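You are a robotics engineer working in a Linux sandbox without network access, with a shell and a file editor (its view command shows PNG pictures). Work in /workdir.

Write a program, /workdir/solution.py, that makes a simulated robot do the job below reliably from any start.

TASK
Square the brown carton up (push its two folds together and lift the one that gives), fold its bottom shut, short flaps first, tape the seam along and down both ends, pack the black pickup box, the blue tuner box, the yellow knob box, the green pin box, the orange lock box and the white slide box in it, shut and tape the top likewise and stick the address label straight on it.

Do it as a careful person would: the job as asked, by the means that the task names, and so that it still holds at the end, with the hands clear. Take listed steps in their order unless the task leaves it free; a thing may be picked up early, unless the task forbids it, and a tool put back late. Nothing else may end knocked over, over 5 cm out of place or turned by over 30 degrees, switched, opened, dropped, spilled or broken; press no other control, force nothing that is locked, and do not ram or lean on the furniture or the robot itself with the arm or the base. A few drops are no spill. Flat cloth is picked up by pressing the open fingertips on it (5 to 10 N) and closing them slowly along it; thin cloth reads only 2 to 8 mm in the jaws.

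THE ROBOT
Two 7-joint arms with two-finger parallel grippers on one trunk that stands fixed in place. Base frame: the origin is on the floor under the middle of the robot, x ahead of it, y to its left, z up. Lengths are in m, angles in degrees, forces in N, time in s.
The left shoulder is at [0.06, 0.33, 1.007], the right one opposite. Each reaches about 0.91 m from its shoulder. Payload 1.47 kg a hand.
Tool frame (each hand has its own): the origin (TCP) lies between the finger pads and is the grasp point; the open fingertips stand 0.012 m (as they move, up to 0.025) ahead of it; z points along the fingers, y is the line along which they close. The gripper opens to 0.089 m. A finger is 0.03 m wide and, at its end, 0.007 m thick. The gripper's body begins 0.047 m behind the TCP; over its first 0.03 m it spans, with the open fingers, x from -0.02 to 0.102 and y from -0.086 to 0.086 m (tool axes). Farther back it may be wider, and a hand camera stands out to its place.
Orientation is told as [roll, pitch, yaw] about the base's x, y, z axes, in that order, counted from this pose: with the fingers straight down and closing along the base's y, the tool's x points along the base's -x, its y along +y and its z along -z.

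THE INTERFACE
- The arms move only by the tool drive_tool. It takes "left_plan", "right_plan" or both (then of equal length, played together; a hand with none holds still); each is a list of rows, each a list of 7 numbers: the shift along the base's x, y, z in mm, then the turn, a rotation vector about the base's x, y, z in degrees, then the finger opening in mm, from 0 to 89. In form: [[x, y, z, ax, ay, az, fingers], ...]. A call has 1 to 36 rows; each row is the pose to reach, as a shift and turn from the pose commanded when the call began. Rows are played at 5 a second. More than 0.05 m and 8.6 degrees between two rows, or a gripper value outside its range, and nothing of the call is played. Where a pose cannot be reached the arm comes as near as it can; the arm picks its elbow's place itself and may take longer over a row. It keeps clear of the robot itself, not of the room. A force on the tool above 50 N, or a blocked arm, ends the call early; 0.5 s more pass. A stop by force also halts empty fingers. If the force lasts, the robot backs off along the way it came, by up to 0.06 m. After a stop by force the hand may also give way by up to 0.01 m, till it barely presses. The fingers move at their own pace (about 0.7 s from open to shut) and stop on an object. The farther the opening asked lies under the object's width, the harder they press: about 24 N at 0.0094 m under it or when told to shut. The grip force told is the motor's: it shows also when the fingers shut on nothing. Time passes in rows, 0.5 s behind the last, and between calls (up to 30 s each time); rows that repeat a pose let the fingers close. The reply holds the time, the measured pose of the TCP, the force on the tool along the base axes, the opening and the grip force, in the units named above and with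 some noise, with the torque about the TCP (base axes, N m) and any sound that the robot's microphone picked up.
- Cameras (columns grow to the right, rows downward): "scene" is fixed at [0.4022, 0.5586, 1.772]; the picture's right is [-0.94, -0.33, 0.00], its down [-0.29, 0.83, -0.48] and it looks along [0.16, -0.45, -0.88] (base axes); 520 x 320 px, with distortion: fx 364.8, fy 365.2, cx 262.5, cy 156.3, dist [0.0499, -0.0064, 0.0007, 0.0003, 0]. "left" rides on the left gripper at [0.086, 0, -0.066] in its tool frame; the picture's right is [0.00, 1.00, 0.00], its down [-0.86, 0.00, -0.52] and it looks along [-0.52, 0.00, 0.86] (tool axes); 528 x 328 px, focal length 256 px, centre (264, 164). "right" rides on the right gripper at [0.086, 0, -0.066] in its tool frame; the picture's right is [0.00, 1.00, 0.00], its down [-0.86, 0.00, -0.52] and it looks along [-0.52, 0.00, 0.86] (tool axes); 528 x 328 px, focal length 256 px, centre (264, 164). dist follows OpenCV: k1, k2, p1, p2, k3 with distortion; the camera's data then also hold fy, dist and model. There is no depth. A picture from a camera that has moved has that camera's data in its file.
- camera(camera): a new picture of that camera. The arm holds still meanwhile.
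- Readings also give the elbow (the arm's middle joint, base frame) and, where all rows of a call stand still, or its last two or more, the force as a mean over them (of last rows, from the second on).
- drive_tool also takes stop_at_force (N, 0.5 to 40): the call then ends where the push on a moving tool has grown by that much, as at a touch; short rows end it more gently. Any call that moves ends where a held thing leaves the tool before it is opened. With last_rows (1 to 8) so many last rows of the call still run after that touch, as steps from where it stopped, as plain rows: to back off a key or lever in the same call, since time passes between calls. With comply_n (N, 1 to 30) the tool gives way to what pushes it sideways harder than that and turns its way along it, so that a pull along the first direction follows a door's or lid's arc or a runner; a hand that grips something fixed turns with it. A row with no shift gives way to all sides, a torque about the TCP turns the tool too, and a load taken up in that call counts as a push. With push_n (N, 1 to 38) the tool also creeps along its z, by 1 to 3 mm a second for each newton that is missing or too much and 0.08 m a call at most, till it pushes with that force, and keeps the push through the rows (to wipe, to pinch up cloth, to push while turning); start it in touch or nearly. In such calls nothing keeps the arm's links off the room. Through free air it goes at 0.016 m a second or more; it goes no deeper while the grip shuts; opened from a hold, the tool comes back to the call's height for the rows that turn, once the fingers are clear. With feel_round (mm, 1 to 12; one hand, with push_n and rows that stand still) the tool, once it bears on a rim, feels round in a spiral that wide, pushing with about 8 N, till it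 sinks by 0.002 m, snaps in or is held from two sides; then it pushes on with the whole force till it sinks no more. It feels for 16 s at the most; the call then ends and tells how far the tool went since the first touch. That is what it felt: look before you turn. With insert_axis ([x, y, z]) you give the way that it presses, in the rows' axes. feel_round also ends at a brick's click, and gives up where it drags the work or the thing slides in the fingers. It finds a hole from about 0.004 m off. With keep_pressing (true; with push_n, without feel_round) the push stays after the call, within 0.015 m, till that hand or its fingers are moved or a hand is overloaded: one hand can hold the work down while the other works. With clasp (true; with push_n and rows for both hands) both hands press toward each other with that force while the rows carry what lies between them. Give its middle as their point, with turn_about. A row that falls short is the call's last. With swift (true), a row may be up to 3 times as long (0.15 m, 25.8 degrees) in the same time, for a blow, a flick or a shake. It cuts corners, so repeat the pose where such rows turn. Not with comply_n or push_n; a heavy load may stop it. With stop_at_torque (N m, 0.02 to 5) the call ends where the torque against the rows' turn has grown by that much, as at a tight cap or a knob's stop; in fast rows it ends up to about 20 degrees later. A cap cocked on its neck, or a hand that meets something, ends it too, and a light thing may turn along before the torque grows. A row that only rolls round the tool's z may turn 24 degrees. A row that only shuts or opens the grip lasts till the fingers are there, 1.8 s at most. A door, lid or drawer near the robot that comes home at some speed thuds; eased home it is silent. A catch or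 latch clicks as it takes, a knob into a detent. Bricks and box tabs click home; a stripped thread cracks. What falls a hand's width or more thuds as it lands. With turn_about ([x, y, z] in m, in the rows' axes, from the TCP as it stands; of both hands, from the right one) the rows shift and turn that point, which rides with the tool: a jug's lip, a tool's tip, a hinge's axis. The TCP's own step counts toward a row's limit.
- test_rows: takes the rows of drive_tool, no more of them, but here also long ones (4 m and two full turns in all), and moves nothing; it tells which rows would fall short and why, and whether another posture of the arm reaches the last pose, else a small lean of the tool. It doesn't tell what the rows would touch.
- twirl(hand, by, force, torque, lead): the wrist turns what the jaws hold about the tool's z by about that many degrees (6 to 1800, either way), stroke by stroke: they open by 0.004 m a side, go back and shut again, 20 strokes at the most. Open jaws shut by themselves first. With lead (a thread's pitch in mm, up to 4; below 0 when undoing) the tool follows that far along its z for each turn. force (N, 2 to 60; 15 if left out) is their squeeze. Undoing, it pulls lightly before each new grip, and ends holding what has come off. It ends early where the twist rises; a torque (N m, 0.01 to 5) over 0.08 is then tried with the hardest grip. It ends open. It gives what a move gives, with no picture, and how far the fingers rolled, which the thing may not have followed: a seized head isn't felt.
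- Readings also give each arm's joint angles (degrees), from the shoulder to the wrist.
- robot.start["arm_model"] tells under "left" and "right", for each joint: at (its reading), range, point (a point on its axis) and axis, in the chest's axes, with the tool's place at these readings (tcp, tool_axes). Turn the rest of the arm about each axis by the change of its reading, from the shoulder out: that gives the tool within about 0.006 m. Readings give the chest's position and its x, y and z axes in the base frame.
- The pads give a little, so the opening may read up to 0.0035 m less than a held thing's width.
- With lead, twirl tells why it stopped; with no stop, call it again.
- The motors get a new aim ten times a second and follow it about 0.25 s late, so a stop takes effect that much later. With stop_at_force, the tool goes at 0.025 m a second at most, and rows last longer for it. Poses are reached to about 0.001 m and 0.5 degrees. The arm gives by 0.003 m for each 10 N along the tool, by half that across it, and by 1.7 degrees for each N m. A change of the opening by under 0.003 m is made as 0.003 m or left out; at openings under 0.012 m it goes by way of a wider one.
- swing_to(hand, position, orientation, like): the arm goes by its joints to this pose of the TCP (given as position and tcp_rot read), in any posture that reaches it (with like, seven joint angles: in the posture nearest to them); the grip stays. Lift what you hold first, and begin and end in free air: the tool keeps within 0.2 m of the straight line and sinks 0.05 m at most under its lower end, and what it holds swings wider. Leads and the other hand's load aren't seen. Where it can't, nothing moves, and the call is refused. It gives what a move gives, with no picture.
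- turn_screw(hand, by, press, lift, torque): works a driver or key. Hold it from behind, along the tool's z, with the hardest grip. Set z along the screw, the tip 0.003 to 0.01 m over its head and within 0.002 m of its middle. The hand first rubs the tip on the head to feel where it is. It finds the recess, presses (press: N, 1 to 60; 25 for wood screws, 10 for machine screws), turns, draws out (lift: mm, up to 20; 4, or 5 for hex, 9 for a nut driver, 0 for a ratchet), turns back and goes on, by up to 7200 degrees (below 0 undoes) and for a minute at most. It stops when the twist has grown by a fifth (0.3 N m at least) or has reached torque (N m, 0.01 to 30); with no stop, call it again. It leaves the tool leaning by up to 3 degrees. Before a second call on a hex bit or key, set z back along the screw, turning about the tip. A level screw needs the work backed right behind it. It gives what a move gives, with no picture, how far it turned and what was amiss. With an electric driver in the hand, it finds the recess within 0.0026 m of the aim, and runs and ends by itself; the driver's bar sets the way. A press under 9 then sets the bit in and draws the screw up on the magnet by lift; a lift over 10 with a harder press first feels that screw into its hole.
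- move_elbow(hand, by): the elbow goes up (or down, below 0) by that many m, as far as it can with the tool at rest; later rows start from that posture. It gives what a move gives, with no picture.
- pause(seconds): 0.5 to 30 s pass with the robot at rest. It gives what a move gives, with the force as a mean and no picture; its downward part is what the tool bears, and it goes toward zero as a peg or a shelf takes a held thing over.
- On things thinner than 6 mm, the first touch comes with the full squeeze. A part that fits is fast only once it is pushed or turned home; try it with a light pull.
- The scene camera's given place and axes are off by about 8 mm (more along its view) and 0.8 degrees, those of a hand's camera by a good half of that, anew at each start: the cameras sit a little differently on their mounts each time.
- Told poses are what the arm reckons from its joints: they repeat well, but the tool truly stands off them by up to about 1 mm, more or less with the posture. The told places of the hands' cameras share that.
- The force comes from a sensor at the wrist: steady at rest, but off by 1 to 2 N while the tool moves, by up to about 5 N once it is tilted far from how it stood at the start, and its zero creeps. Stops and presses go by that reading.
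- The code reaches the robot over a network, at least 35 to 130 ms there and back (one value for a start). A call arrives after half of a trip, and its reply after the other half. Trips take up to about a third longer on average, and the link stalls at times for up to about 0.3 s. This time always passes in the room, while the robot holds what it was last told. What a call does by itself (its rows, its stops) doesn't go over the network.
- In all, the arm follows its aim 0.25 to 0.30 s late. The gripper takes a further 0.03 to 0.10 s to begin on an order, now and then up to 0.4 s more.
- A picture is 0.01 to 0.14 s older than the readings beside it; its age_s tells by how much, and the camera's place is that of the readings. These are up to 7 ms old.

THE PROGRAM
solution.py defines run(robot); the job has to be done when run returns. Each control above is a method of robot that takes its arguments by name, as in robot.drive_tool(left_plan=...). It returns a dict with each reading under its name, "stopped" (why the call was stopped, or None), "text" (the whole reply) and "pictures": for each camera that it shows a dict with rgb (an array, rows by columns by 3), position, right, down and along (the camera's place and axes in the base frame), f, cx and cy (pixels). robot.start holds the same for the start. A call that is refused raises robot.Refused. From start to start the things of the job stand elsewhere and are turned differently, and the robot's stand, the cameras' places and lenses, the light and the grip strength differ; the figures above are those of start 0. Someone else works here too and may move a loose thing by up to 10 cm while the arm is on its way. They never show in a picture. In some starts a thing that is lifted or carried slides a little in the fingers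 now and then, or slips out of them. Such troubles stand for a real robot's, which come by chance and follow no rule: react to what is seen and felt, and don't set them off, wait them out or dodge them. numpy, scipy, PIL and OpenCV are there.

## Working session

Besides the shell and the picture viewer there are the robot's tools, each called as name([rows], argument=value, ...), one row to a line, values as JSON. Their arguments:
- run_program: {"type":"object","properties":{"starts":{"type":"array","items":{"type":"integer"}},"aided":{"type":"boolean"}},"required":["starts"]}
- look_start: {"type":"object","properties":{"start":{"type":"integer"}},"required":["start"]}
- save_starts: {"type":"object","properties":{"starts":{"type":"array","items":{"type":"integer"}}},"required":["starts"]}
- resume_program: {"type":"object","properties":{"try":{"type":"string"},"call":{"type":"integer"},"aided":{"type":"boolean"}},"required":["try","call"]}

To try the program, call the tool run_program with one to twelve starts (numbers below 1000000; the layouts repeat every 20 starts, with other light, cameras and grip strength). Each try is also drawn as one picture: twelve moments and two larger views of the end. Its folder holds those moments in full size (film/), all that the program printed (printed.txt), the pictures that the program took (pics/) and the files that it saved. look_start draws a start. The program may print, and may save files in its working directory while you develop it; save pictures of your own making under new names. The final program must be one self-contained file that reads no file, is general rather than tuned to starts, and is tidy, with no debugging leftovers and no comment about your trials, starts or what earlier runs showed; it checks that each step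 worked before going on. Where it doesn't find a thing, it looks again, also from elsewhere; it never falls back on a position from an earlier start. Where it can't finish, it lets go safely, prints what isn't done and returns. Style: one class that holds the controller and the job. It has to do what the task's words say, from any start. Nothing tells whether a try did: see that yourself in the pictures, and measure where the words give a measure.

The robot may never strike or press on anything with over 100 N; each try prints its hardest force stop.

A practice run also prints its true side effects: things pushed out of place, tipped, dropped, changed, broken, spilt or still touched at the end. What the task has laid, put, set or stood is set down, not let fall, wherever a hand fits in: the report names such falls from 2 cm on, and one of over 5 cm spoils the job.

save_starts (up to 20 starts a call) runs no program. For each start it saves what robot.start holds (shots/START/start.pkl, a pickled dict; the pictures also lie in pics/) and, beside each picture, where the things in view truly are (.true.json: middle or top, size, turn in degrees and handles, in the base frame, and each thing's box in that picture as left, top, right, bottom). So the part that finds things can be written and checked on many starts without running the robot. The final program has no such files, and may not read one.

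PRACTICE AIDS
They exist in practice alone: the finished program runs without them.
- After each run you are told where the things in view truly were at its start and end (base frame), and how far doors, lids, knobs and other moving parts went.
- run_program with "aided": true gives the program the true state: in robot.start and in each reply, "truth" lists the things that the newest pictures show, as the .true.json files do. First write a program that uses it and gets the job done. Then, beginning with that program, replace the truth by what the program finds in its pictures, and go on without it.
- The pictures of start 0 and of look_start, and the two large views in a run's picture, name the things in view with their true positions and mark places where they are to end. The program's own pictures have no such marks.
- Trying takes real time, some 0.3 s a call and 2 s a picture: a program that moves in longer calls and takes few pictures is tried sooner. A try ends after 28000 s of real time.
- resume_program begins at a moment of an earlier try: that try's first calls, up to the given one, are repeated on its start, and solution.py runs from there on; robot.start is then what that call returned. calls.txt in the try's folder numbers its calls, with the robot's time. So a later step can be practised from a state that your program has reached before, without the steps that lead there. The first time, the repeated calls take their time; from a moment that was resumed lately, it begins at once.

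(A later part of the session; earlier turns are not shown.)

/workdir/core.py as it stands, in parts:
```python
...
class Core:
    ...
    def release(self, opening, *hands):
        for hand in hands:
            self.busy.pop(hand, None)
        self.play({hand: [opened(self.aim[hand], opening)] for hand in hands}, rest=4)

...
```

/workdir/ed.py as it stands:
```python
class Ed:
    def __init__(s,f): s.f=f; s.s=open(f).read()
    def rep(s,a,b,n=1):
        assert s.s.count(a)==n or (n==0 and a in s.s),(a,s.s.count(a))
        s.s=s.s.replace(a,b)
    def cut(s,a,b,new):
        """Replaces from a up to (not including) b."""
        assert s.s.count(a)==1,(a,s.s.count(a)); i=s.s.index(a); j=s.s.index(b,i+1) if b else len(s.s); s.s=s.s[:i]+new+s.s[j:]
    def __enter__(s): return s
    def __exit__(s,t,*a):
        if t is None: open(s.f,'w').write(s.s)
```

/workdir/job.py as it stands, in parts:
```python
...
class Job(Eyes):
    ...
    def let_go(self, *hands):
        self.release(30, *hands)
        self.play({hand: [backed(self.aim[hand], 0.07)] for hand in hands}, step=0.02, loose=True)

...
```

```bash
cd /workdir && sed -n 420,720p job.py
```

```text
        chosen = self.approach(path, {'left': options, 'right': options if kind == 'short' else [(35, -1), (25, -1)]})
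        self.both(pose, [first], step=0.02)
        if self.both(pose, np.linspace(first, last, 20)[1:], stop_at_force=22):
            self.recover()
            return False
        self.wait(hold)
        self.both(pose, np.linspace(last, rest, 8)[1:])
        self.both(lambda hand, up: shifted(pose(hand, rest), up * Z), [0.07])
        self.see_carton(**{kind: 0.55 * last})
        return True

    def fold_long_flaps(self):
        if not self.bend_flaps('long', min(self.state[6:8]) - 15, 96, 40, 3, (30, 40, 20)) and max(self.state[6:8]) < 25:
            self.fold_short_flaps()
        if min(self.state[6:8]) < 25:
            raise RuntimeError('a long flap still stands up')

    def spread_flaps(self):
        """Flares the long flaps, and the short ones if they lean in, so that a hand fits between them."""
        for kind, most, last, tilts in (('long', -25, -85, (28, 20)), ('short', 8, -35, (15, 25, 35))):
            if max(self.state[STATE[kind]]) > most:
                self.bend_flaps(kind, max(*self.state[STATE[kind]], 0) + 12, last, 0.35 * last, 8, tilts)
            if max(self.state[STATE[kind]]) > most:
                raise RuntimeError(f'a {kind} flap is still in the way')

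    # ------------------------------------------------------------ the tape

    def press(self, hand, direction, force, unloaded, give):
        """Goes on along direction, by give per missing newton, until the hand pushes with that force. Tells how far."""
        gone, before = 0, math.inf
        for _ in range(12):
            missing = force + (self.force(hand) - unloaded) @ direction
            if abs(missing) < 0.17 * force:
                return gone
            yielding = 0.7 * before < missing < 0.5 * force and before > 0
            by = np.clip(missing * give * (2.5 if yielding else 1), -0.005, 0.005)
            if abs(gone + by) > 0.035:
                break
            self.shift(hand, by * direction, rest=1)
            gone, before = gone + by, missing
        raise RuntimeError('the hand finds nothing to press on')

    def set_gun(self, gun):
        """Notes where the tape gun is, as centre and axes, and the room that it takes."""
        self.gun = centre, axes = gun
        for name, (middle, half) in GUN_BLOCKS.items():
            middle, heading, half = bounding_block(centre + (middle + CORNERS * half) @ axes.T, heading_of(axes[:, 0]))
            self.blocks[name] = middle, None if name == 'roll' else heading, half

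    def see_gun(self):
        def find(pictures, reach):
            seen.extend(pictures)
            return self.find_gun(pictures, place, (reach + 0.1,) * 2) or (self.find_fallen_gun(seen, place) if len(seen) > 4 else None)

        place, seen = self.gun[0], []
        self.set_gun(self.search('the tape gun', find, place, ['right']))

    def gun_grasp(self, tilt=42, camera=1, back=0.052):
        """The pose that takes the gun by its handle from above. At the usual tilt, the handle's end comes to rest on the gripper."""
        centre, axes = self.gun
        nose, up = axes[:, 0], max([*axes.T[1:], *-axes.T[1:]], key=lambda side: side[2])
        tcp = centre + axes @ vec(-back, -0.019, 0.001)
        return at_height(tcp, max(tcp[2], TABLE + 0.028)), frame(sind(tilt) * nose - cosd(tilt) * up, camera * nose), 50 + 12 * abs(up @ axes[:, 1])

    def roller_pose(self, along, up):
        """The right hand's pose with the gun nose down, and its roller there over the carton's seam."""
        axes = np.column_stack([-Z, self.along, -self.across])
        return self.on_carton(along, 0, up) + axes @ (self.seat[0] - ROLLER), axes @ self.seat[1], 0

    def gun_route(self):
        """Poses that take the gun from its place to the carton's seam, so low that a fall would do little harm."""
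        centre, axes = self.gun
        lying, upright = (centre + axes @ self.seat[0], axes @ self.seat[1], 0), self.roller_pose(END + 0.02, TAIL)
        fingers = lying[1][:, 2] + upright[1][:, 2]
        half_way = (lying[0] + upright[0]) / 2, frame(fingers, np.cross(fingers, Z)), 0
        poses = [lying] + [between(a, b, share) for a, b in ((lying, half_way), (half_way, upright)) for share in (0.25, 0.5, 0.75, 1)]
        hull = (GUN_HULL - self.seat[0]) @ self.seat[1]
        return ([(at_height(tcp, TABLE + 0.02 - (hull @ axes[2]).min()), axes, 0) for tcp, axes, _ in poses]
                + [self.roller_pose(along, TOP + 0.012) for along in (END + 0.02, MIDWAY)])

    def see_gun_seat(self):
        """Notes how the tape gun sits in the hand. Tells whether that is good enough to work with."""
        slide = self.find_gun_seat()
        if slide is not None:
            self.seat = [part[0] for part in gun_seats(slide[None])]
        return slide is not None and abs(slide[0]) < 0.025 and slide[2] < 0.009 and abs(slide[3]) < 8

    def take_gun(self):
        """Takes the tape gun from below the right hand, and turns it nose down beside the carton."""
        gun = self.refind_gun()
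        self.confirm('the tape gun', self.gun[0], gun)
        self.set_gun(gun or self.gun)
        self.go('right', self.gun_grasp(), step=0.02)
        self.hold('right', 0, 19, 25, 'the handle')
        if not self.gun_place or math.dist(self.gun[0], self.gun_place[0]) > 0.025:
            self.gun_place = self.gun
        self.gun_is_out, self.seat = True, (GUN_HELD_AT, GUN_HELD_AXES)
        route = self.gun_route()
        self.set_gun(self.gun_place)
        self.go('right', route[0], step=0.01)
        self.go('right', *route[1:-2], self.roller_pose(END + 0.02, TAIL))
        if not self.see_gun_seat():
            raise RuntimeError('the tape gun has slid in the fingers')

    def lay_gun_down(self):
        """Takes the tape gun, if the hand has it, back along its route and lets go of it."""
        if self.seat and 'right' in self.busy:
            for last, guard in ((-2, {}), (-3, {'stop_at_force': 8}), (0, {})):
                self.see_gun_seat()
                route, (tcp, axes, _) = self.gun_route(), self.aim['right']
                nearest = np.argmin([math.dist(tcp, pose[0]) + np.linalg.norm(turn_between(axes, pose[1])) / 300 for pose in route])
                self.go('right', *route[last:nearest + 1][::-1], step=0.03, **guard)
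            self.go('right', shifted(route[0], -0.03 * Z), step=0.004, stop_at_force=5)
            self.release(45, 'right')
            self.go('right', shifted(backed(self.aim['right'], 0.04), 0.08 * Z))
        self.seat = None

    def put_gun_back(self):
        """Lays the tape gun down, and sees to it that it lies where it was taken from."""
        self.free_hands()
        for _ in range(8):
            if not self.gun_is_out:
                return
            self.see_gun()
            self.gun_is_out = (math.dist(self.gun[0], self.gun_place[0]) > 0.02
                               or np.linalg.norm(turn_between(self.gun[1], self.gun_place[1])) > 10)
            if self.gun_is_out:
                self.drag_gun()
        raise RuntimeError('the tape gun is not at its place')

    def drag_gun(self):
        """Draws the tape gun over the table until its roll is at its place, and turns it about the roll.

        From its back it is rolled onto its rim, and from there past the point where it tips onto its plate.
        Where the hand does not fit at its handle, it is slid a little way by its roll."""
        (centre, axes), hub = self.gun, HUB * [1, 1, 0]
        heading, pitch, roll = Rotation.from_matrix(axes).as_euler('ZYX', degrees=True)
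        start, end = (gun[0] + gun[1] @ hub for gun in (self.gun, self.gun_place))
        rolling = wrap((0 if abs(roll) < 45 else math.copysign(35, roll) if abs(roll) < 135 else -100) - roll)
        angle = np.clip(wrap(heading_of(self.gun_place[1][:, 0]) - heading), -90, 90)

        def gun(swing, share):
            turned = Rotation.from_euler('ZYX', vec(heading, pitch, roll) + share * vec(swing, -pitch, rolling), degrees=True).as_matrix()
            return at_height(start + share * (end - start) - turned @ hub, TABLE + 0.002 - (GUN_HULL @ turned[2]).min()), turned

        def room(swing):
            hull = np.vstack([place + GUN_HULL @ turned.T for place, turned in (gun(swing, 0.5), gun(swing, 1))])
            return block_gap(np.pad(hull, ((0, 0), (0, 1))), self.blocks['carton'])

        def path(hand, option):
            grasp = self.gun_grasp(*option[1:], 0.07)
            return [backed(grasp, 0.08), grasp] + [carried(opened(grasp, 0), centre, turned @ axes.T, place)
                                                   for place, turned in (gun(option[0], share) for share in np.linspace(0, 1, 5))]

        swings = [angle] if abs(roll) < 45 else sorted(range(-90, 91, 45), key=lambda swing: abs(swing - angle))
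        options = [(swing, tilt, camera) for swing in [swing for swing in swings if room(swing) > 0] or swings
                   for tilt in (20, 0, 35, -15) for camera in (1, -1)]
        touched = {**AT_THE_GUN, 'roll': 2}
        if self.choose(path, {'right': options}, **touched)[0] > 30:
            self.slide(start + (0.03 + 0.025 * abs(sind(roll))) * Z, 0.08 * unit(at_height(end - start, 0)), 24, **AT_THE_GUN)
            return
        option = self.enter(path, {'right': options}, **touched)['right']
        poses = path('right', option)
        self.go('right', poses[1], step=0.015, stop_at_force=12)
        self.hold('right', 0, 18, 42, 'the handle')
        self.go('right', *poses[2:], step=0.015, angle=5)
        self.set_gun(gun(option[0], 1))
        self.release(self.width('right') + 22, 'right')
        self.go('right', backed(self.aim['right'], 0.08), step=0.01, loose=True)

    def tape_half(self):
        """Rolls tape up the right end and past the middle of the seam, while the left hand holds the long flaps down."""
        def hold(option, up, opening=40):
            tilt, camera = option
            axes = frame(sind(tilt) * self.along - cosd(tilt) * Z, camera * self.along)
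            return touching(axes, self.on_carton(-0.07, 0, SHUT + up), Z, opening)

        def path(hand, option):
            if hand == 'left':
                return [hold(option, 0.08, 60)] + [hold(option, 0)] * len(route)
            return [shifted(self.gun_grasp(), 0.1 * Z)] + route

        self.put_gun_back()
        self.see_gun()
        self.seat = GUN_HELD_AT, GUN_HELD_AXES
        route = self.gun_route()
        option = self.approach(path, {'left': [(tilt, camera) for camera in (1, -1) for tilt in (30, 40, 20)], 'right': [0]}, **AT_THE_GUN)['left']
        self.go('left', hold(option, 0.05, 60), rest=2)
        bare = self.force('left')
        self.go('left', hold(option, -0.002), step=0.005)
        self.press('left', -Z, 11, bare, 0.0005)
        self.take_gun()
        unloaded = self.force('right')
        self.go('right', self.roller_pose(END + 0.012, TAIL), step=0.01)
        self.go('right', self.roller_pose(END, TAIL), step=0.006)
        depth = self.roll((END, TAIL), (END, SHUT - 0.005), -self.along, 5.5, unloaded)
        corner = [(END - depth, SHUT + 0.004), (OUTER[0] - 0.002, SHUT + 0.013), (OUTER[0] - 0.007, TOP + 0.003), (OUTER[0] - 0.012, TOP)]
        self.go('right', *[self.roller_pose(*stop) for stop in corner], step=0.003)
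        self.roll(corner[-1], (MIDWAY, TOP), -Z, 8, unloaded)
        self.play({'left': [hold(option, 0.012)], 'right': [self.roller_pose(MIDWAY, TOP + 0.012)]}, step=0.008, rest=3)
        print('   flaps push', (self.force('left') - bare).round(1))
        if (self.force('left') - bare)[2] > 3:
            raise RuntimeError('the tape does not hold the flaps down')
        self.set_carton(self.changed(short=90, long=90))

    def end_taping(self):
        self.put_gun_back()
        self.see_carton()

    def roll(self, first, last, direction, force, unloaded):
        """Rolls from first to last (along, up), pressed in by as much as gives the force. Tells how much that is.

        The tape is heard to rip off its roll every few centimetres."""
        rips = self.rips
        depth = self.press('right', direction, force, unloaded, 0.0005 if direction[2] else 0.0015)
        for along, up in np.linspace(first, last, math.ceil(math.dist(first, last) / 0.026) + 1)[1:]:
            self.go('right', shifted(self.roller_pose(along, up), depth * direction), step=0.006, rest=1)
            push = (unloaded - self.force('right')) @ direction  # dbg
            print(f'[{1000*along:.0f},{1000*up:.0f} d{1000*depth:.0f} {push:.0f}N{"*" * self.reply["text"].count("rip,") + "*" * ("heard: rip" in self.reply["text"])}]', end=' ')
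            depth += self.press('right', direction, force, unloaded, 0.0007)
        print('rips', self.rips - rips)
        if self.rips - rips < math.dist(first, last) // 0.03:
            raise RuntimeError('the tape does not run off its roll')
        return depth

    def turn_carton(self, quarter):
        """Turns the carton across (1) or along (0) its usual heading, with a push at each of two opposite corners.

        The fingertips roll along the walls meanwhile, and bring the carton back toward the work place."""
        (spot, heading), (depth, width) = self.work_place, np.roll(OUTER, quarter)
        drift = at_height(spot - self.middle, 0)
        drift /= max(1, np.linalg.norm(drift) / 0.03)
        turned = self.changed(place=self.middle + drift, heading=heading + 90 * quarter)

        def pose(hand, option, left, out=-0.002, up=0.0):
            swing, tilt, camera = option
            lean, normal = SIDE[hand] * level(heading + swing), SIDE[hand] * level(heading - left)
            lever = width - 0.028 - 0.012 * math.radians(angle - left)
            point = self.on_carton(0, 0, SHUT - 0.025 + up) + (1 - left / angle) * drift + (depth + out) * normal + lever * np.cross(Z, normal)
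            return touching(frame(-sind(tilt) * lean - cosd(tilt) * Z, turn(Z, camera) @ lean), point, normal)

        def path(hand, option):
            return [pose(hand, option, angle, 0.012, 0.06)] + [pose(hand, option, left) for left in np.linspace(angle, 0, 5)]

        angle = wrap(turned[2] - self.heading - 60, 180) + 60
        if angle > 12:
            self.clear_place((self.middle + drift / 2, None, vec(np.linalg.norm(OUTER), 0, OPEN)))
            options = [(swing, tilt, camera) for swing, tilt in ((-45, 25), (-25, 35), (-65, 35), (-20, 50)) for camera in (0, 90, -90, 180)]
            chosen = self.approach(path, dict.fromkeys(HANDS, options))
            self.turning = [self.state, self.changed(heading=turned[2] - angle / 2), turned]
            for stops, step in (([(angle, 0.012)], 0.015), ([(left,) for left in np.linspace(angle, 0, 25)], 0.004), ([(0, 0.012), (0, 0.012, 0.06)], 0.015)):
                self.both(lambda hand, stop: pose(hand, chosen[hand], *stop), stops, step=step)
            self.turning = []
            self.see_carton(place=turned, heading=turned[2])
        self.set_carton(self.changed(heading=turned[2] + wrap(self.heading - turned[2], 180)))
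        if abs(self.heading - turned[2]) > 15:
            raise RuntimeError('the carton has not turned')

    # ------------------------------------------------------------ turning the carton over

    def lay_on_side(self):
        """Clasps the carton's ends and lays it down with its shut bottom away from the robot."""
        if self.lying:
            return
        u, a, pivot, heading = self.along, self.across, self.on_carton(0, 0, 0.006), -90
        to = at_height(self.work_place[0] + 0.035 * level(heading + 90), TABLE + OUTER[1])

        def path(hand, option, gap=-0.006):
            swing, tilt, camera = option
            inward = -SIDE[hand] * u
            axes = frame(cosd(tilt) * (sind(swing) * a - cosd(swing) * Z) + sind(tilt) * inward, camera * inward)
            clasp = touching(axes, pivot - (OUTER[0] + gap) * inward, -inward, 50)
            poses = [shifted(clasp, 0.03 * Z - 0.04 * inward), shifted(clasp, -0.012 * inward), clasp]
            for share in np.linspace(0, 1, 5):
                rotation = turn(Z, share * (heading - self.heading)) @ turn(u, -90 * share)
                poses.append(carried(clasp, pivot, rotation, at_height(pivot + share * (to - pivot), pivot[2] + 0.04)))
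            down = carried(clasp, pivot, rotation, to)
            clear = shifted(down, 0.025 * SIDE[hand] * level(heading))
            return poses + [down, clear, shifted(clear, 0.1 * Z)]

        options = [(swing, *way) for way in ((30, -1), (20, -1), (45, -1), (60, 1), (70, 1)) for swing in (55, 70, 40, 85)]
        laid = self.changed(place=to - 0.006 * level(heading + 90), heading=heading, shear=90, short=0, long=0, lying=True, taped=True)
        self.clear_place(carton_block(laid))
        chosen = self.approach(path, {'left': options, 'right': options})
        poses = {hand: path(hand, chosen[hand]) for hand in HANDS}
        self.turning = [self.state, laid]
        for first, last, step in ((1, 2, 0.02), (2, 3, 0.003), (3, 8, 0.015), (8, 9, 0.008), (9, 11, 0.015)):
            self.play({hand: poses[hand][first:last] for hand in HANDS}, step=step, angle=6)
        self.set_carton(laid)
        self.see_carton()
        if not self.lying:
            raise RuntimeError('the carton has not turned over')

    def set_upright(self):
        """Takes the lying carton by its upper long flap and stands it on its bottom."""
        spot, heading = self.work_place
        for _ in range(11):
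            if np.linalg.norm((spot - 0.005 * Y - SHOULDER['left'])[:2]) < 0.795:
                spot = spot - 0.005 * Y
        self.work_place, upright = (spot, heading), self.changed(place=spot, heading=heading, lying=False)
```

```bash
cd /workdir && sed -n 720,1001p job.py
```

```text
        def path(hand, option):
            poses = self.pinch_upright(option, 90, at_height(spot, TABLE + SHUT + 0.05), heading)
            return poses + [shifted(poses[-1], -0.035 * Z)]

        ways = {'right': [(0, slant, camera) for slant in (0, -20, 20, -40) for camera in (1, -1)],
                'left': [(-0.02, slant, camera) for slant in (30, 45, 15) for camera in (1, -1)]}
        self.clear_place(carton_block(upright))
        _, hand = self.best_hand(path, ways, carton=0, flaps=0)
        poses = path(hand, self.approach(path, {hand: ways[hand]})[hand])
        self.go(hand, poses[1], step=0.02)
        self.pinch(hand)
        self.turning = [self.state, upright]
        self.go(hand, *poses[3:], step=0.025, angle=6)
        self.shift(hand, -0.03 * Z, step=0.005, stop_at_force=4)
        self.let_go(hand)
        self.set_carton(upright)
        self.see_carton()
        if self.lying:
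            raise RuntimeError('the carton has fallen over')

    # ------------------------------------------------------------ packing

    def box_grasp(self, block, span, side, tilt, offset=0.0):
        """The pose that holds a box across one of its two level axes, with the camera on either side."""
        centre, heading, half = block
        camera = side * level(heading + 90 * (1 - span))
        axes, width = frame(sind(tilt) * camera - cosd(tilt) * Z, camera), 2000 * half[span]
        return centre + offset * camera + (half[2] - 0.014) * Z - axes[:, 2] * tip_lead(width), axes, width

    def carrying_path(self, block, grasp, margin, to, rotation, height):
        """Poses that take up a box, carry it at that height and set it down, turned, with its centre at to."""
        place, wide = carried(grasp, block[0], rotation, to), min(89, grasp[2] + margin)
        start, end = shifted(grasp, height * Z), shifted(place, (height + block[0][2] - to[2]) * Z)
        return [opened(backed(grasp, 0.07), wide), opened(grasp, wide),
                *[between(start, end, share) for share in np.linspace(0, 1, 5)], place]

    def best_way(self, name, place, path, options, **touched):
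        """The lowest cost at which a hand can take the box along the path to the place, and what carry needs for that."""
        cost, hand = self.best_hand(path, dict.fromkeys(HANDS, options), **touched, **{name: 0})
        return cost, (name, place, hand, path, options, touched)

    def packing_way(self, name, block):
        _, span, slot, floor, offset, tilt = BOXES[name]
        place = at_height(self.on_carton(*slot, 0), TABLE + floor + block[2][2]), self.heading + 90 * span, block[2]

        def path(hand, option):
            side, margin = option
            grasp = self.box_grasp(block, span, side, tilt, offset)
            return self.carrying_path(block, grasp, margin, place[0], turn(Z, self.heading + 90 - heading_of(grasp[1][:, 0])), 0.185)

        return self.best_way(name, place, path, [(side, margin) for margin in (20, 11) for side in (1, -1)], carton=2, flaps=2)

    def is_tipped(self, name):
        return self.blocks[name][2][2] != BOXES[name][0][2] / 2

    def moving_way(self, name, keep_clear, later_cost):
        """The cheapest way to set a box, face up, on a free spot of the table away from the block keep_clear."""
        block, half, tipped = self.blocks[name], vec(*BOXES[name][0]) / 2, self.is_tipped(name)
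        others = [other for key, other in self.blocks.items() if key != name] + [keep_clear]
        heading = block[1] + 90 * (block[2][0] != half[0])
        low, high = self.bare_table[:, 0].min(0), self.bare_table[:, 0].max(0)
        places = [(vec(x, y, TABLE + half[2]), heading + angle, half)
                  for x in np.arange(low[0], high[0], 0.025) for y in np.arange(low[1], high[1], 0.025)
                  if cv2.pointPolygonTest(self.bare_table, (x, y), True) > 0.025 for angle in (0, 45, -45, 90)]
        options = [(0, side, 62, 18) for side in (1, -1)] if tipped else [
            (span, side, tilt, margin) for tilt, margin in ((20, 18), (40, 18), (0, 12), (55, 12))
            for span in (1, 0) for side in (1, -1) if half[span] < 0.039]

        def merit(place):
            room = min(apart(place, other) for other in others)
            reach = max(np.linalg.norm((place[0] - SHOULDER[hand])[:2]) for hand in HANDS)
            return min(room, 0.04) + min(apart(place, keep_clear), 0.11) / 3 - max(reach, 0.62) / 5 - (room < 0.006)

        best = math.inf, None
        for place in sorted(places, key=merit, reverse=True)[:90:3]:
            def path(hand, option, place=place):
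                span, side, tilt, margin = option
                grasp = self.box_grasp(block, span, side, tilt)
                rotation = turn(Z, place[1] - heading) @ turn(grasp[1][:, 1], 90 * tipped * np.sign(np.cross(Z, grasp[1][:, 0]) @ grasp[1][:, 1]))
                return self.carrying_path(block, grasp, margin, place[0], rotation, 0.05)

            later = later_cost(place) if merit(place) > -0.5 else math.inf
            if later < 6:
                cost, way = self.best_way(name, place, path, options)
                best = min(best, (cost + later, way), key=lambda one: one[0])
                if best[0] < 5:
                    break
        return best

    def clear_place(self, place):
        """Moves away the boxes that lie where the carton is to go."""
        for name in self.boxes():
            if apart(self.blocks[name], place) < 0.012:
                self.see_box(name)
                print('   clearing', name, apart(self.blocks[name], place))
                cost, way = self.moving_way(name, place, lambda _: 0)
                if way:
                    self.carry(*way)

    def has_fallen_in(self, name):
        """Whether a box that has left the fingers lies in the carton: seen there whole, or in part and nowhere else."""
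        pictures = self.look(self.middle, 0.4, other_way=1)
        found = self.find_box(name, pictures, self.blocks[name][0], (0.2, 0.2))
        inside = top_points((at_height(self.middle, TABLE + 0.03), self.heading, vec(*OUTER, 0)), 40)
        return apart(found or self.blocks[name], self.blocks['carton']) < -0.005 and colour_share(pictures, name, inside, self.panels).mean() > 0.01

    def pack(self, name):
        if name not in self.fallen or not self.has_fallen_in(name):
            self.spread_flaps()
            self.put_in(name)
        del self.blocks[name]

    def put_in(self, name):
        """Takes the box to its place in the carton; if that suits the arms better, by way of another spot on the table."""
        self.see_box(name)
        cost, way = (math.inf, None) if self.is_tipped(name) else self.packing_way(name, self.blocks[name])
        if cost > 6:
            moving_cost, moving = self.moving_way(name, self.blocks['carton'], lambda place: self.packing_way(name, place)[0])
            print(f'   {name}: direct {cost:.1f}, relay {moving_cost:.1f}', moving and moving[2])
            if moving_cost < cost:
                self.carry(*moving)
                cost, way = self.packing_way(name, self.blocks[name])
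        if cost > 40:
            raise RuntimeError('no hand can take it there')
        self.carry(*way)

    def carry(self, name, place, hand, path, options, touched):
        """Takes the box along the path, sets it down gently and makes sure that it is at its place."""
        poses = path(hand, self.enter(path, {hand: options}, **touched, **{name: 0})[hand])
        self.confirm(f'the {name} box', self.blocks[name][0], self.box_is_at(name, self.pictures(hand), self.blocks[name], 0.007))
        width = poses[-1][2]
        self.go(hand, poses[1], step=0.02, stop_at_force=12)
        self.hold(hand, width - 10, width - 5, width + 3, 'the box')
        self.fallen.add(name)
        poses = [opened(pose, width - 10) for pose in poses]
        try:
            self.go(hand, *poses[2:-1], step=0.025)
            moved = 'carton' in touched and self.is_missed(self.middle, self.carton_is_there())
            if not moved and not self.go(hand, shifted(poses[-1], 0.016 * Z), step=0.02, stop_at_force=8):
                self.go(hand, shifted(poses[-1], -0.008 * Z), step=0.003, stop_at_force=3)
            if self.aim[hand][0][2] > poses[-1][0][2] + 0.045:
                self.go(hand, *poses[-2:1:-1], step=0.025)
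                raise RuntimeError('the way to its place is not free')
        finally:
            self.blocks[name] = at_height(self.aim[hand][0], TABLE + place[2][2]), *place[1:]
        self.release(width + 7, hand)
        self.go(hand, opened(poses[-2], width + 7), step=0.02)
        self.blocks[name] = place
        if not self.box_is_at(name, self.pictures(hand), place, 0.012):
            raise RuntimeError(f'the {name} box is not at its place')
        self.fallen.discard(name)

    # ------------------------------------------------------------ the label

    def label_pinch(self, option):
        """The pose that pinches the strip of the label that hangs over the feeder's lip."""
        swing, offset, camera = option
        strip = self.label_axes @ turn(Y, 15)
        axes = strip @ frame(level(swing), camera * level(swing + 90))
        tip = self.label - STRIP / 2 * self.label_axes[:, 0] + strip @ vec(-0.0015 - 0.015 * abs(sind(swing)), offset, 0)
        return tip - tip_lead(0) * axes[:, 2], axes, 0

    def laying_path(self, hand, spot):
        """Poses that set the far edge of the label on the carton and unroll the rest of it about that edge."""
        toward = -SIDE[hand] * self.along
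        rotation = turn(Z, heading_of(toward)) @ turn(Y, 35) @ self.label_axes.T
        edge = spot + 1.5 * STRIP * toward
        arc = [edge + 1.97 * STRIP * (sind(angle) * Z - cosd(angle) * toward) for angle in (50, 40, 30, 20, 11)]
        return [carried(self.label_grasp, self.label - STRIP / 2 * self.label_axes[:, 0], rotation, point) for point in [arc[0] + 0.05 * Z] + arc]

    def peel(self, hand, option):
        """Pinches the label here and there a little above its plane, with a light pull each time. Tells whether it has left its backing."""
        ahead = self.label_axes[:, 0]
        for _ in range(14):
            pinch = self.label_pinch(option + self.random.uniform(-1, 1, 3) * (5, 0.005, 0))
            self.label_grasp = shifted(pinch, self.random.uniform(-0.001, 0.002) * ahead)
            grasp = shifted(self.label_grasp, self.random.uniform(0.0025, 0.005) * Z)
            for _ in range(2):
                self.resync(hand)
                self.go(hand, opened(grasp, 24), step=0.01, rest=2)
            unloaded = self.force(hand)
            self.grip(hand, 0)
            free = abs(self.force(hand) - unloaded)[2] < 1.5
            for by in (0.0015, 0.0025):
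                if free:
                    self.shift(hand, -by * ahead, rest=2)
                    free = abs((self.force(hand) - unloaded) @ ahead) < 1
            print(f'{(1000 * (grasp[0] - pinch[0])[::2]).round(1)} w{self.width(hand):.1f}', end=' ')
            if free and self.width(hand) > 0.1:
                return True
            self.go(hand, grasp)
            self.grip(hand, 24)
        self.go(hand, backed(self.aim[hand], 0.05))
        return False

    def take_label(self):
        def path(hand, option):
            pinch = self.label_pinch(option)
            return [opened(backed(pinch, 0.05), 24), opened(pinch, 24), shifted(pinch, self.label_axes @ vec(-0.03, 0, 0.08))]

        if self.label_hand in self.busy:
            return
        place = self.label
        self.set_label(self.search('the label', lambda pictures, reach: self.find_label(pictures, place, (reach, reach)), place))
        ways = [(-15, 0.012), (15, -0.012), (0, 0), (-28, 0.018), (28, -0.018)]
        for _ in range(3):
            options = [(*way, camera) for way in ways for camera in (1, -1)]
            _, hand = self.best_hand(path, dict.fromkeys(HANDS, options), feeder=0)
            option = self.enter(path, {hand: options}, feeder=0)[hand]
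            if self.peel(hand, option):
                break
            ways.remove(option[:2])
        else:
            raise RuntimeError('the label does not come off its backing')
        self.label_hand, self.busy[hand] = hand, (0.1, 5)
        self.shift(hand, self.label_axes @ vec(-0.02, 0, 0.02), step=0.005)
        self.shift(hand, self.label_axes @ vec(-0.01, 0, 0.06), step=0.015)

    def lay_label(self, hand):
        """Lays the label on the carton, and pins it there with the other hand while the fingers come off its glue."""
        other, toward, spot = HANDS[hand == 'left'], -SIDE[hand] * self.along, self.on_carton(*LABEL_SPOT)
        poses = self.laying_path(hand, spot)

        def pin(option, up):
            tilt, camera = option
            axes = frame(-sind(tilt) * toward - cosd(tilt) * Z, camera * self.across)
            return touching(axes, spot + (0.018 - 0.007 * cosd(tilt) + 0.3 * up) * toward + up * Z, Z)

        def path(which, option):
            return poses if which == hand else [shifted(pin(option, 0.07), -0.11 * self.across)] * 5 + [pin(option, 0)]

        option = self.approach(path, {hand: [0], other: [(tilt, camera) for tilt in (40, 50) for camera in (1, -1)]})[other]
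        self.go(hand, poses[1], step=0.01)
        self.go(hand, *poses[2:], step=0.004, rest=1)
        self.go(other, pin(option, 0.012), step=0.015, rest=2)
        unloaded = self.force(other)
        self.go(other, pin(option, 0), step=0.003)
        self.press(other, -Z, 8, unloaded, 0.0005)
        self.wait(2)
        self.release(8, hand)
        self.go(hand, backed(self.aim[hand], 0.028), step=0.003)
        self.go(hand, backed(self.aim[hand], 0.06))
        self.go(other, pin(option, 0.07), step=0.015)

    def see_stuck_label(self):
        """The middle of the label on the carton, where it has to lie straight."""
        self.see_carton()
        top = self.on_carton(0, 0, SHUT + 0.001)
        centre, heading, _ = self.search('the label', lambda pictures, _: self.find_label(pictures, top, (0.11, 0.11), 'wood'), top)
        print('   label at', ((centre - top) @ turn(Z, self.heading) * 1000).round(), wrap(heading - self.heading, 180))
        if abs(wrap(heading - self.heading, 90)) > 10:
            raise RuntimeError('the label is askew')
        return at_height(centre, top[2] - 0.001)

    def stick_label(self):
        if self.label_hand in self.busy:
            self.lay_label(self.label_hand)
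        self.label = self.see_stuck_label()

    def smooth_label(self):
        """Presses the label down all over with upright fingertips."""
        def dab(option, along, across, up):
            tilt, camera = option
            axes = frame(sind(tilt) * self.along - cosd(tilt) * Z, camera * self.across)
            return touching(axes, self.label + along * self.along + across * self.across + up * Z, Z)

        def path(hand, option):
            return [dab(option, 0, 0, 0.05), dab(option, -0.022, 0.02, 0), dab(option, 0.022, -0.02, 0)]

        options = [(tilt, camera) for tilt in (0, 8, -8) for camera in (1, -1)]
        _, hand = self.best_hand(path, dict.fromkeys(HANDS, options), carton=0, flaps=0)
        option = self.enter(path, {hand: options}, carton=0, flaps=0)[hand]
        unloaded = self.force(hand)
        for along in (0, 0.011, -0.011, 0.022, -0.022):
            for across in (0.02, -0.02):
                self.go(hand, dab(option, along, across, 0.025), step=0.015)
                self.go(hand, dab(option, along, across, -0.002), step=0.005)
                self.press(hand, -Z, 8, unloaded, 0.0004)
                self.wait(1)
                self.shift(hand, 0.028 * Z, step=0.015)
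        self.see_stuck_label()
```

```bash
cd /workdir && cat > /tmp/e.py <<'EOF'
from ed import Ed
with Ed('job.py') as e:
    e.rep("""        self.release(30, *hands)
""", """        self.release(np.clip(max(map(self.width, hands)) + 12, 30, 89), *hands)
""")
EOF
PYTHONPATH=. python /tmp/e.py; ls runs | tail -12; ls runs/102_start108 | head -50; tail -25 runs/102_start108/log.txt 2>/dev/null || tail -25 runs/102_start108/files/log.txt
```

```text
099_start78
099_start79
100_start72
101_start77
102_start100
102_start103
102_start105
102_start108
102_start109
102_start112
102_start114
102_start116
log.txt
look001.pkl
look002.pkl
look003.pkl
look004.pkl
look005.pkl
look006.pkl
look007.pkl
look008.pkl
look009.pkl
look010.pkl
look011.pkl
look012.pkl
look013.pkl
look014.pkl
look015.pkl
look016.pkl
look017.pkl
look018.pkl
look019.pkl
look020.pkl
look021.pkl
look022.pkl
look023.pkl
look024.pkl
look025.pkl
look026.pkl
look027.pkl
look028.pkl
look029.pkl
look030.pkl
look031.pkl
look032.pkl
look033.pkl
look034.pkl
look035.pkl
look036.pkl
look037.pkl
look038.pkl
look039.pkl
look040.pkl
look041.pkl
look042.pkl
look043.pkl
look044.pkl
look045.pkl
look046.pkl
look047.pkl
look048.pkl
look049.pkl
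[75,64 d5 8N*] [52,64 d5 8N*] [30,64 d5 8N*] [7,64 d5 8N*] [-15,64 d5 8N*] rips 5
   flaps push [0.3 0.3 0.2]
#1019 t=1687 STEP 27 put the tape gun back
#1021 t=1688  d99 seat [0.58] [ 2.6 -1.   0.1 -0.1] w 22.1 err [-0.4 -0.6 -0.4]
   text: ['heard: snap']
#1023 t=1691  d100 seat [0.56] [ 2.3 -1.  -0.8 -0.7] w 22.1 err [-0.3 -0.4 -1.7]
#1025 t=1696  d101 seat [0.6] [ 2.9 -0.9 -0.8 -1. ] w 22.1 err [-0.4 -0.9 -1.9]
   look: [(25, 50, 90)] cost 0.4 L 0.0 R 0.4 gap 236
#1041 t=1725  d102 gun [0.66] err [2.6 1.1 0. ] -0.2 at [ 0.659 -0.475] -0
   look: [(25, 50, 90), (25, 50, 180)] cost 0.9 L 0.5 R 0.4 gap 245
#1051 t=1736  d103 carton [0.43 1.  ] [ 561 -196  -59   90   90   90   90   90    0    1] err [1 1 0 0 0 0 0 0] 
#1051 t=1736 STEP 28 take the label
   look: [(25, 50, 90), (25, 50, 90)] cost 0.8 L 0.4 R 0.4 gap 234
#1058 t=1745  d104 label [0.76 0.69] err [-1.1  0.9 -0.4] 0.3 at [ 0.769 -0.01 ] 0
   take_label: [(-15.0, 0.012, 1.0)] cost 0.6 L 0.6 R 0.0 gap 97
[1.4 4.7] w0.3 #1073 t=1770 STEP 29 stick the label on
   lay_label: [0, (50, 1)] cost 2.4 L 0.4 R 0.7 gap 20
#1085 t=1785  d105 there True [0.36 0.37] true off [-1 -1  0  0  0  0  0  0]
   look: [(25, 50, -90), (25, 50, -90)] cost 1.0 L 0.5 R 0.5 gap 256
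#1105 t=1817  d106 carton [0.48 1.  ] [ 560 -196  -59   89   90   90   90   90    0    1] err [1 1 0 0 0 0 0 0] 
   look: [(25, 50, -90), (25, 50, -90)] cost 0.7 L 0.4 R 0.3 gap 256
#1111 t=1821  d107 label [0.92 0.8 ] err [-1.   0.6  1. ] 0.6 at [ 0.535 -0.213] -58
   label at [  2. -31.   0.] 0.9612648439670579
#1111 t=1821 STEP 30 smooth the label
   smooth_label: [(0, 1)] cost 0.7 L 0.1 R 0.6 gap 467
```

```bash
cd /workdir && cat lg.sh; cat full_shadow.py; cat mkres.py; cat build.py
```

```text
#!/bin/bash
# lg.sh RUNGLOB : the trouble lines of the logs
for d in runs/$1*; do echo "== ${d#runs/}"; grep -a 'BAD\|Could not\|refused\|lacks\|stop:\|TILTED\|!!\|NOT \|FAILED\|Error\|posture asked\|text:' $d/log.txt | grep -av 'stops so far[^,]*, the hardest at [0-9]* N.\]' | grep -av "text: \['heard: snap'\]" | grep -av "${V:-zzzz}" | cut -c1-${W:-190} | head -${N:-9}; done
import sys; sys.path.insert(0,'/workdir')
import shadow
def run(robot): shadow.main(robot)
"""python mkres.py RUNDIR STEP [LAST]: writes a solution.py that resumes at that step; prints the call."""
import sys,pickle,glob; sys.path.insert(0,'/workdir')
d=glob.glob(f'/workdir/runs/{sys.argv[1]}*')[0]; f=f'{d}/snap{int(sys.argv[2]):02}.pkl'
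open('/workdir/solution.py','w').write(f"import sys; sys.path.insert(0,'/workdir')\nimport shadow\ndef run(robot): shadow.resume(robot,{f!r},{(sys.argv[3:]+[99])[0]})\n")
print(d[9:],'call',pickle.load(open(f,'rb'))[0])
"""Merges the modules into the self-contained program: python build.py [target]"""
import re,sys
HEAD='''"""Squares up a flat carton, tapes its bottom, packs six boxes, tapes its top and labels it.

The things are found by fitting models of their edges to the cameras' pictures. Each move is first
played on a model of the arms, to choose postures that reach it and keep clear of the bench's things.
Every step ends with a check, and is begun again with a new look after a mishap.
"""
import functools
import math
import re

import cv2
import numpy as np
from scipy.optimize import least_squares
from scipy.spatial.transform import Rotation

'''
tops,bodies=[],[]
for name in ('core','sight','eyes','job'):
    lines=[l for l in open(f'/workdir/{name}.py').read().split('\n')
           if not (l.endswith('# dbg') or re.match(r'\s*(self\.note|self\.scores) =',l) or re.match(r'(from|import) ',l)
                   or (l.strip().startswith('print(') and 'Not done' not in l and 'Could not' not in l))]
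    top,_,body=re.split(r'^(class .*)\n','\n'.join(lines)+'\nclass x\n'*(name=='sight'),maxsplit=1,flags=re.M)
    tops.append(top.strip('\n')); bodies.append(body.strip('\n'))
text=HEAD+'\n\n\n'.join(tops)+'\n\n\nclass CartonPacker:\n'+'\n\n'.join(b for b in bodies if b)+'\n\n\ndef run(robot):\n    CartonPacker(robot).run()\n'
open((sys.argv[1:]+['/workdir/final.py'])[0],'w').write(text); print(text.count('\n'),'lines, widest',max(map(len,text.split('\n'))))
```

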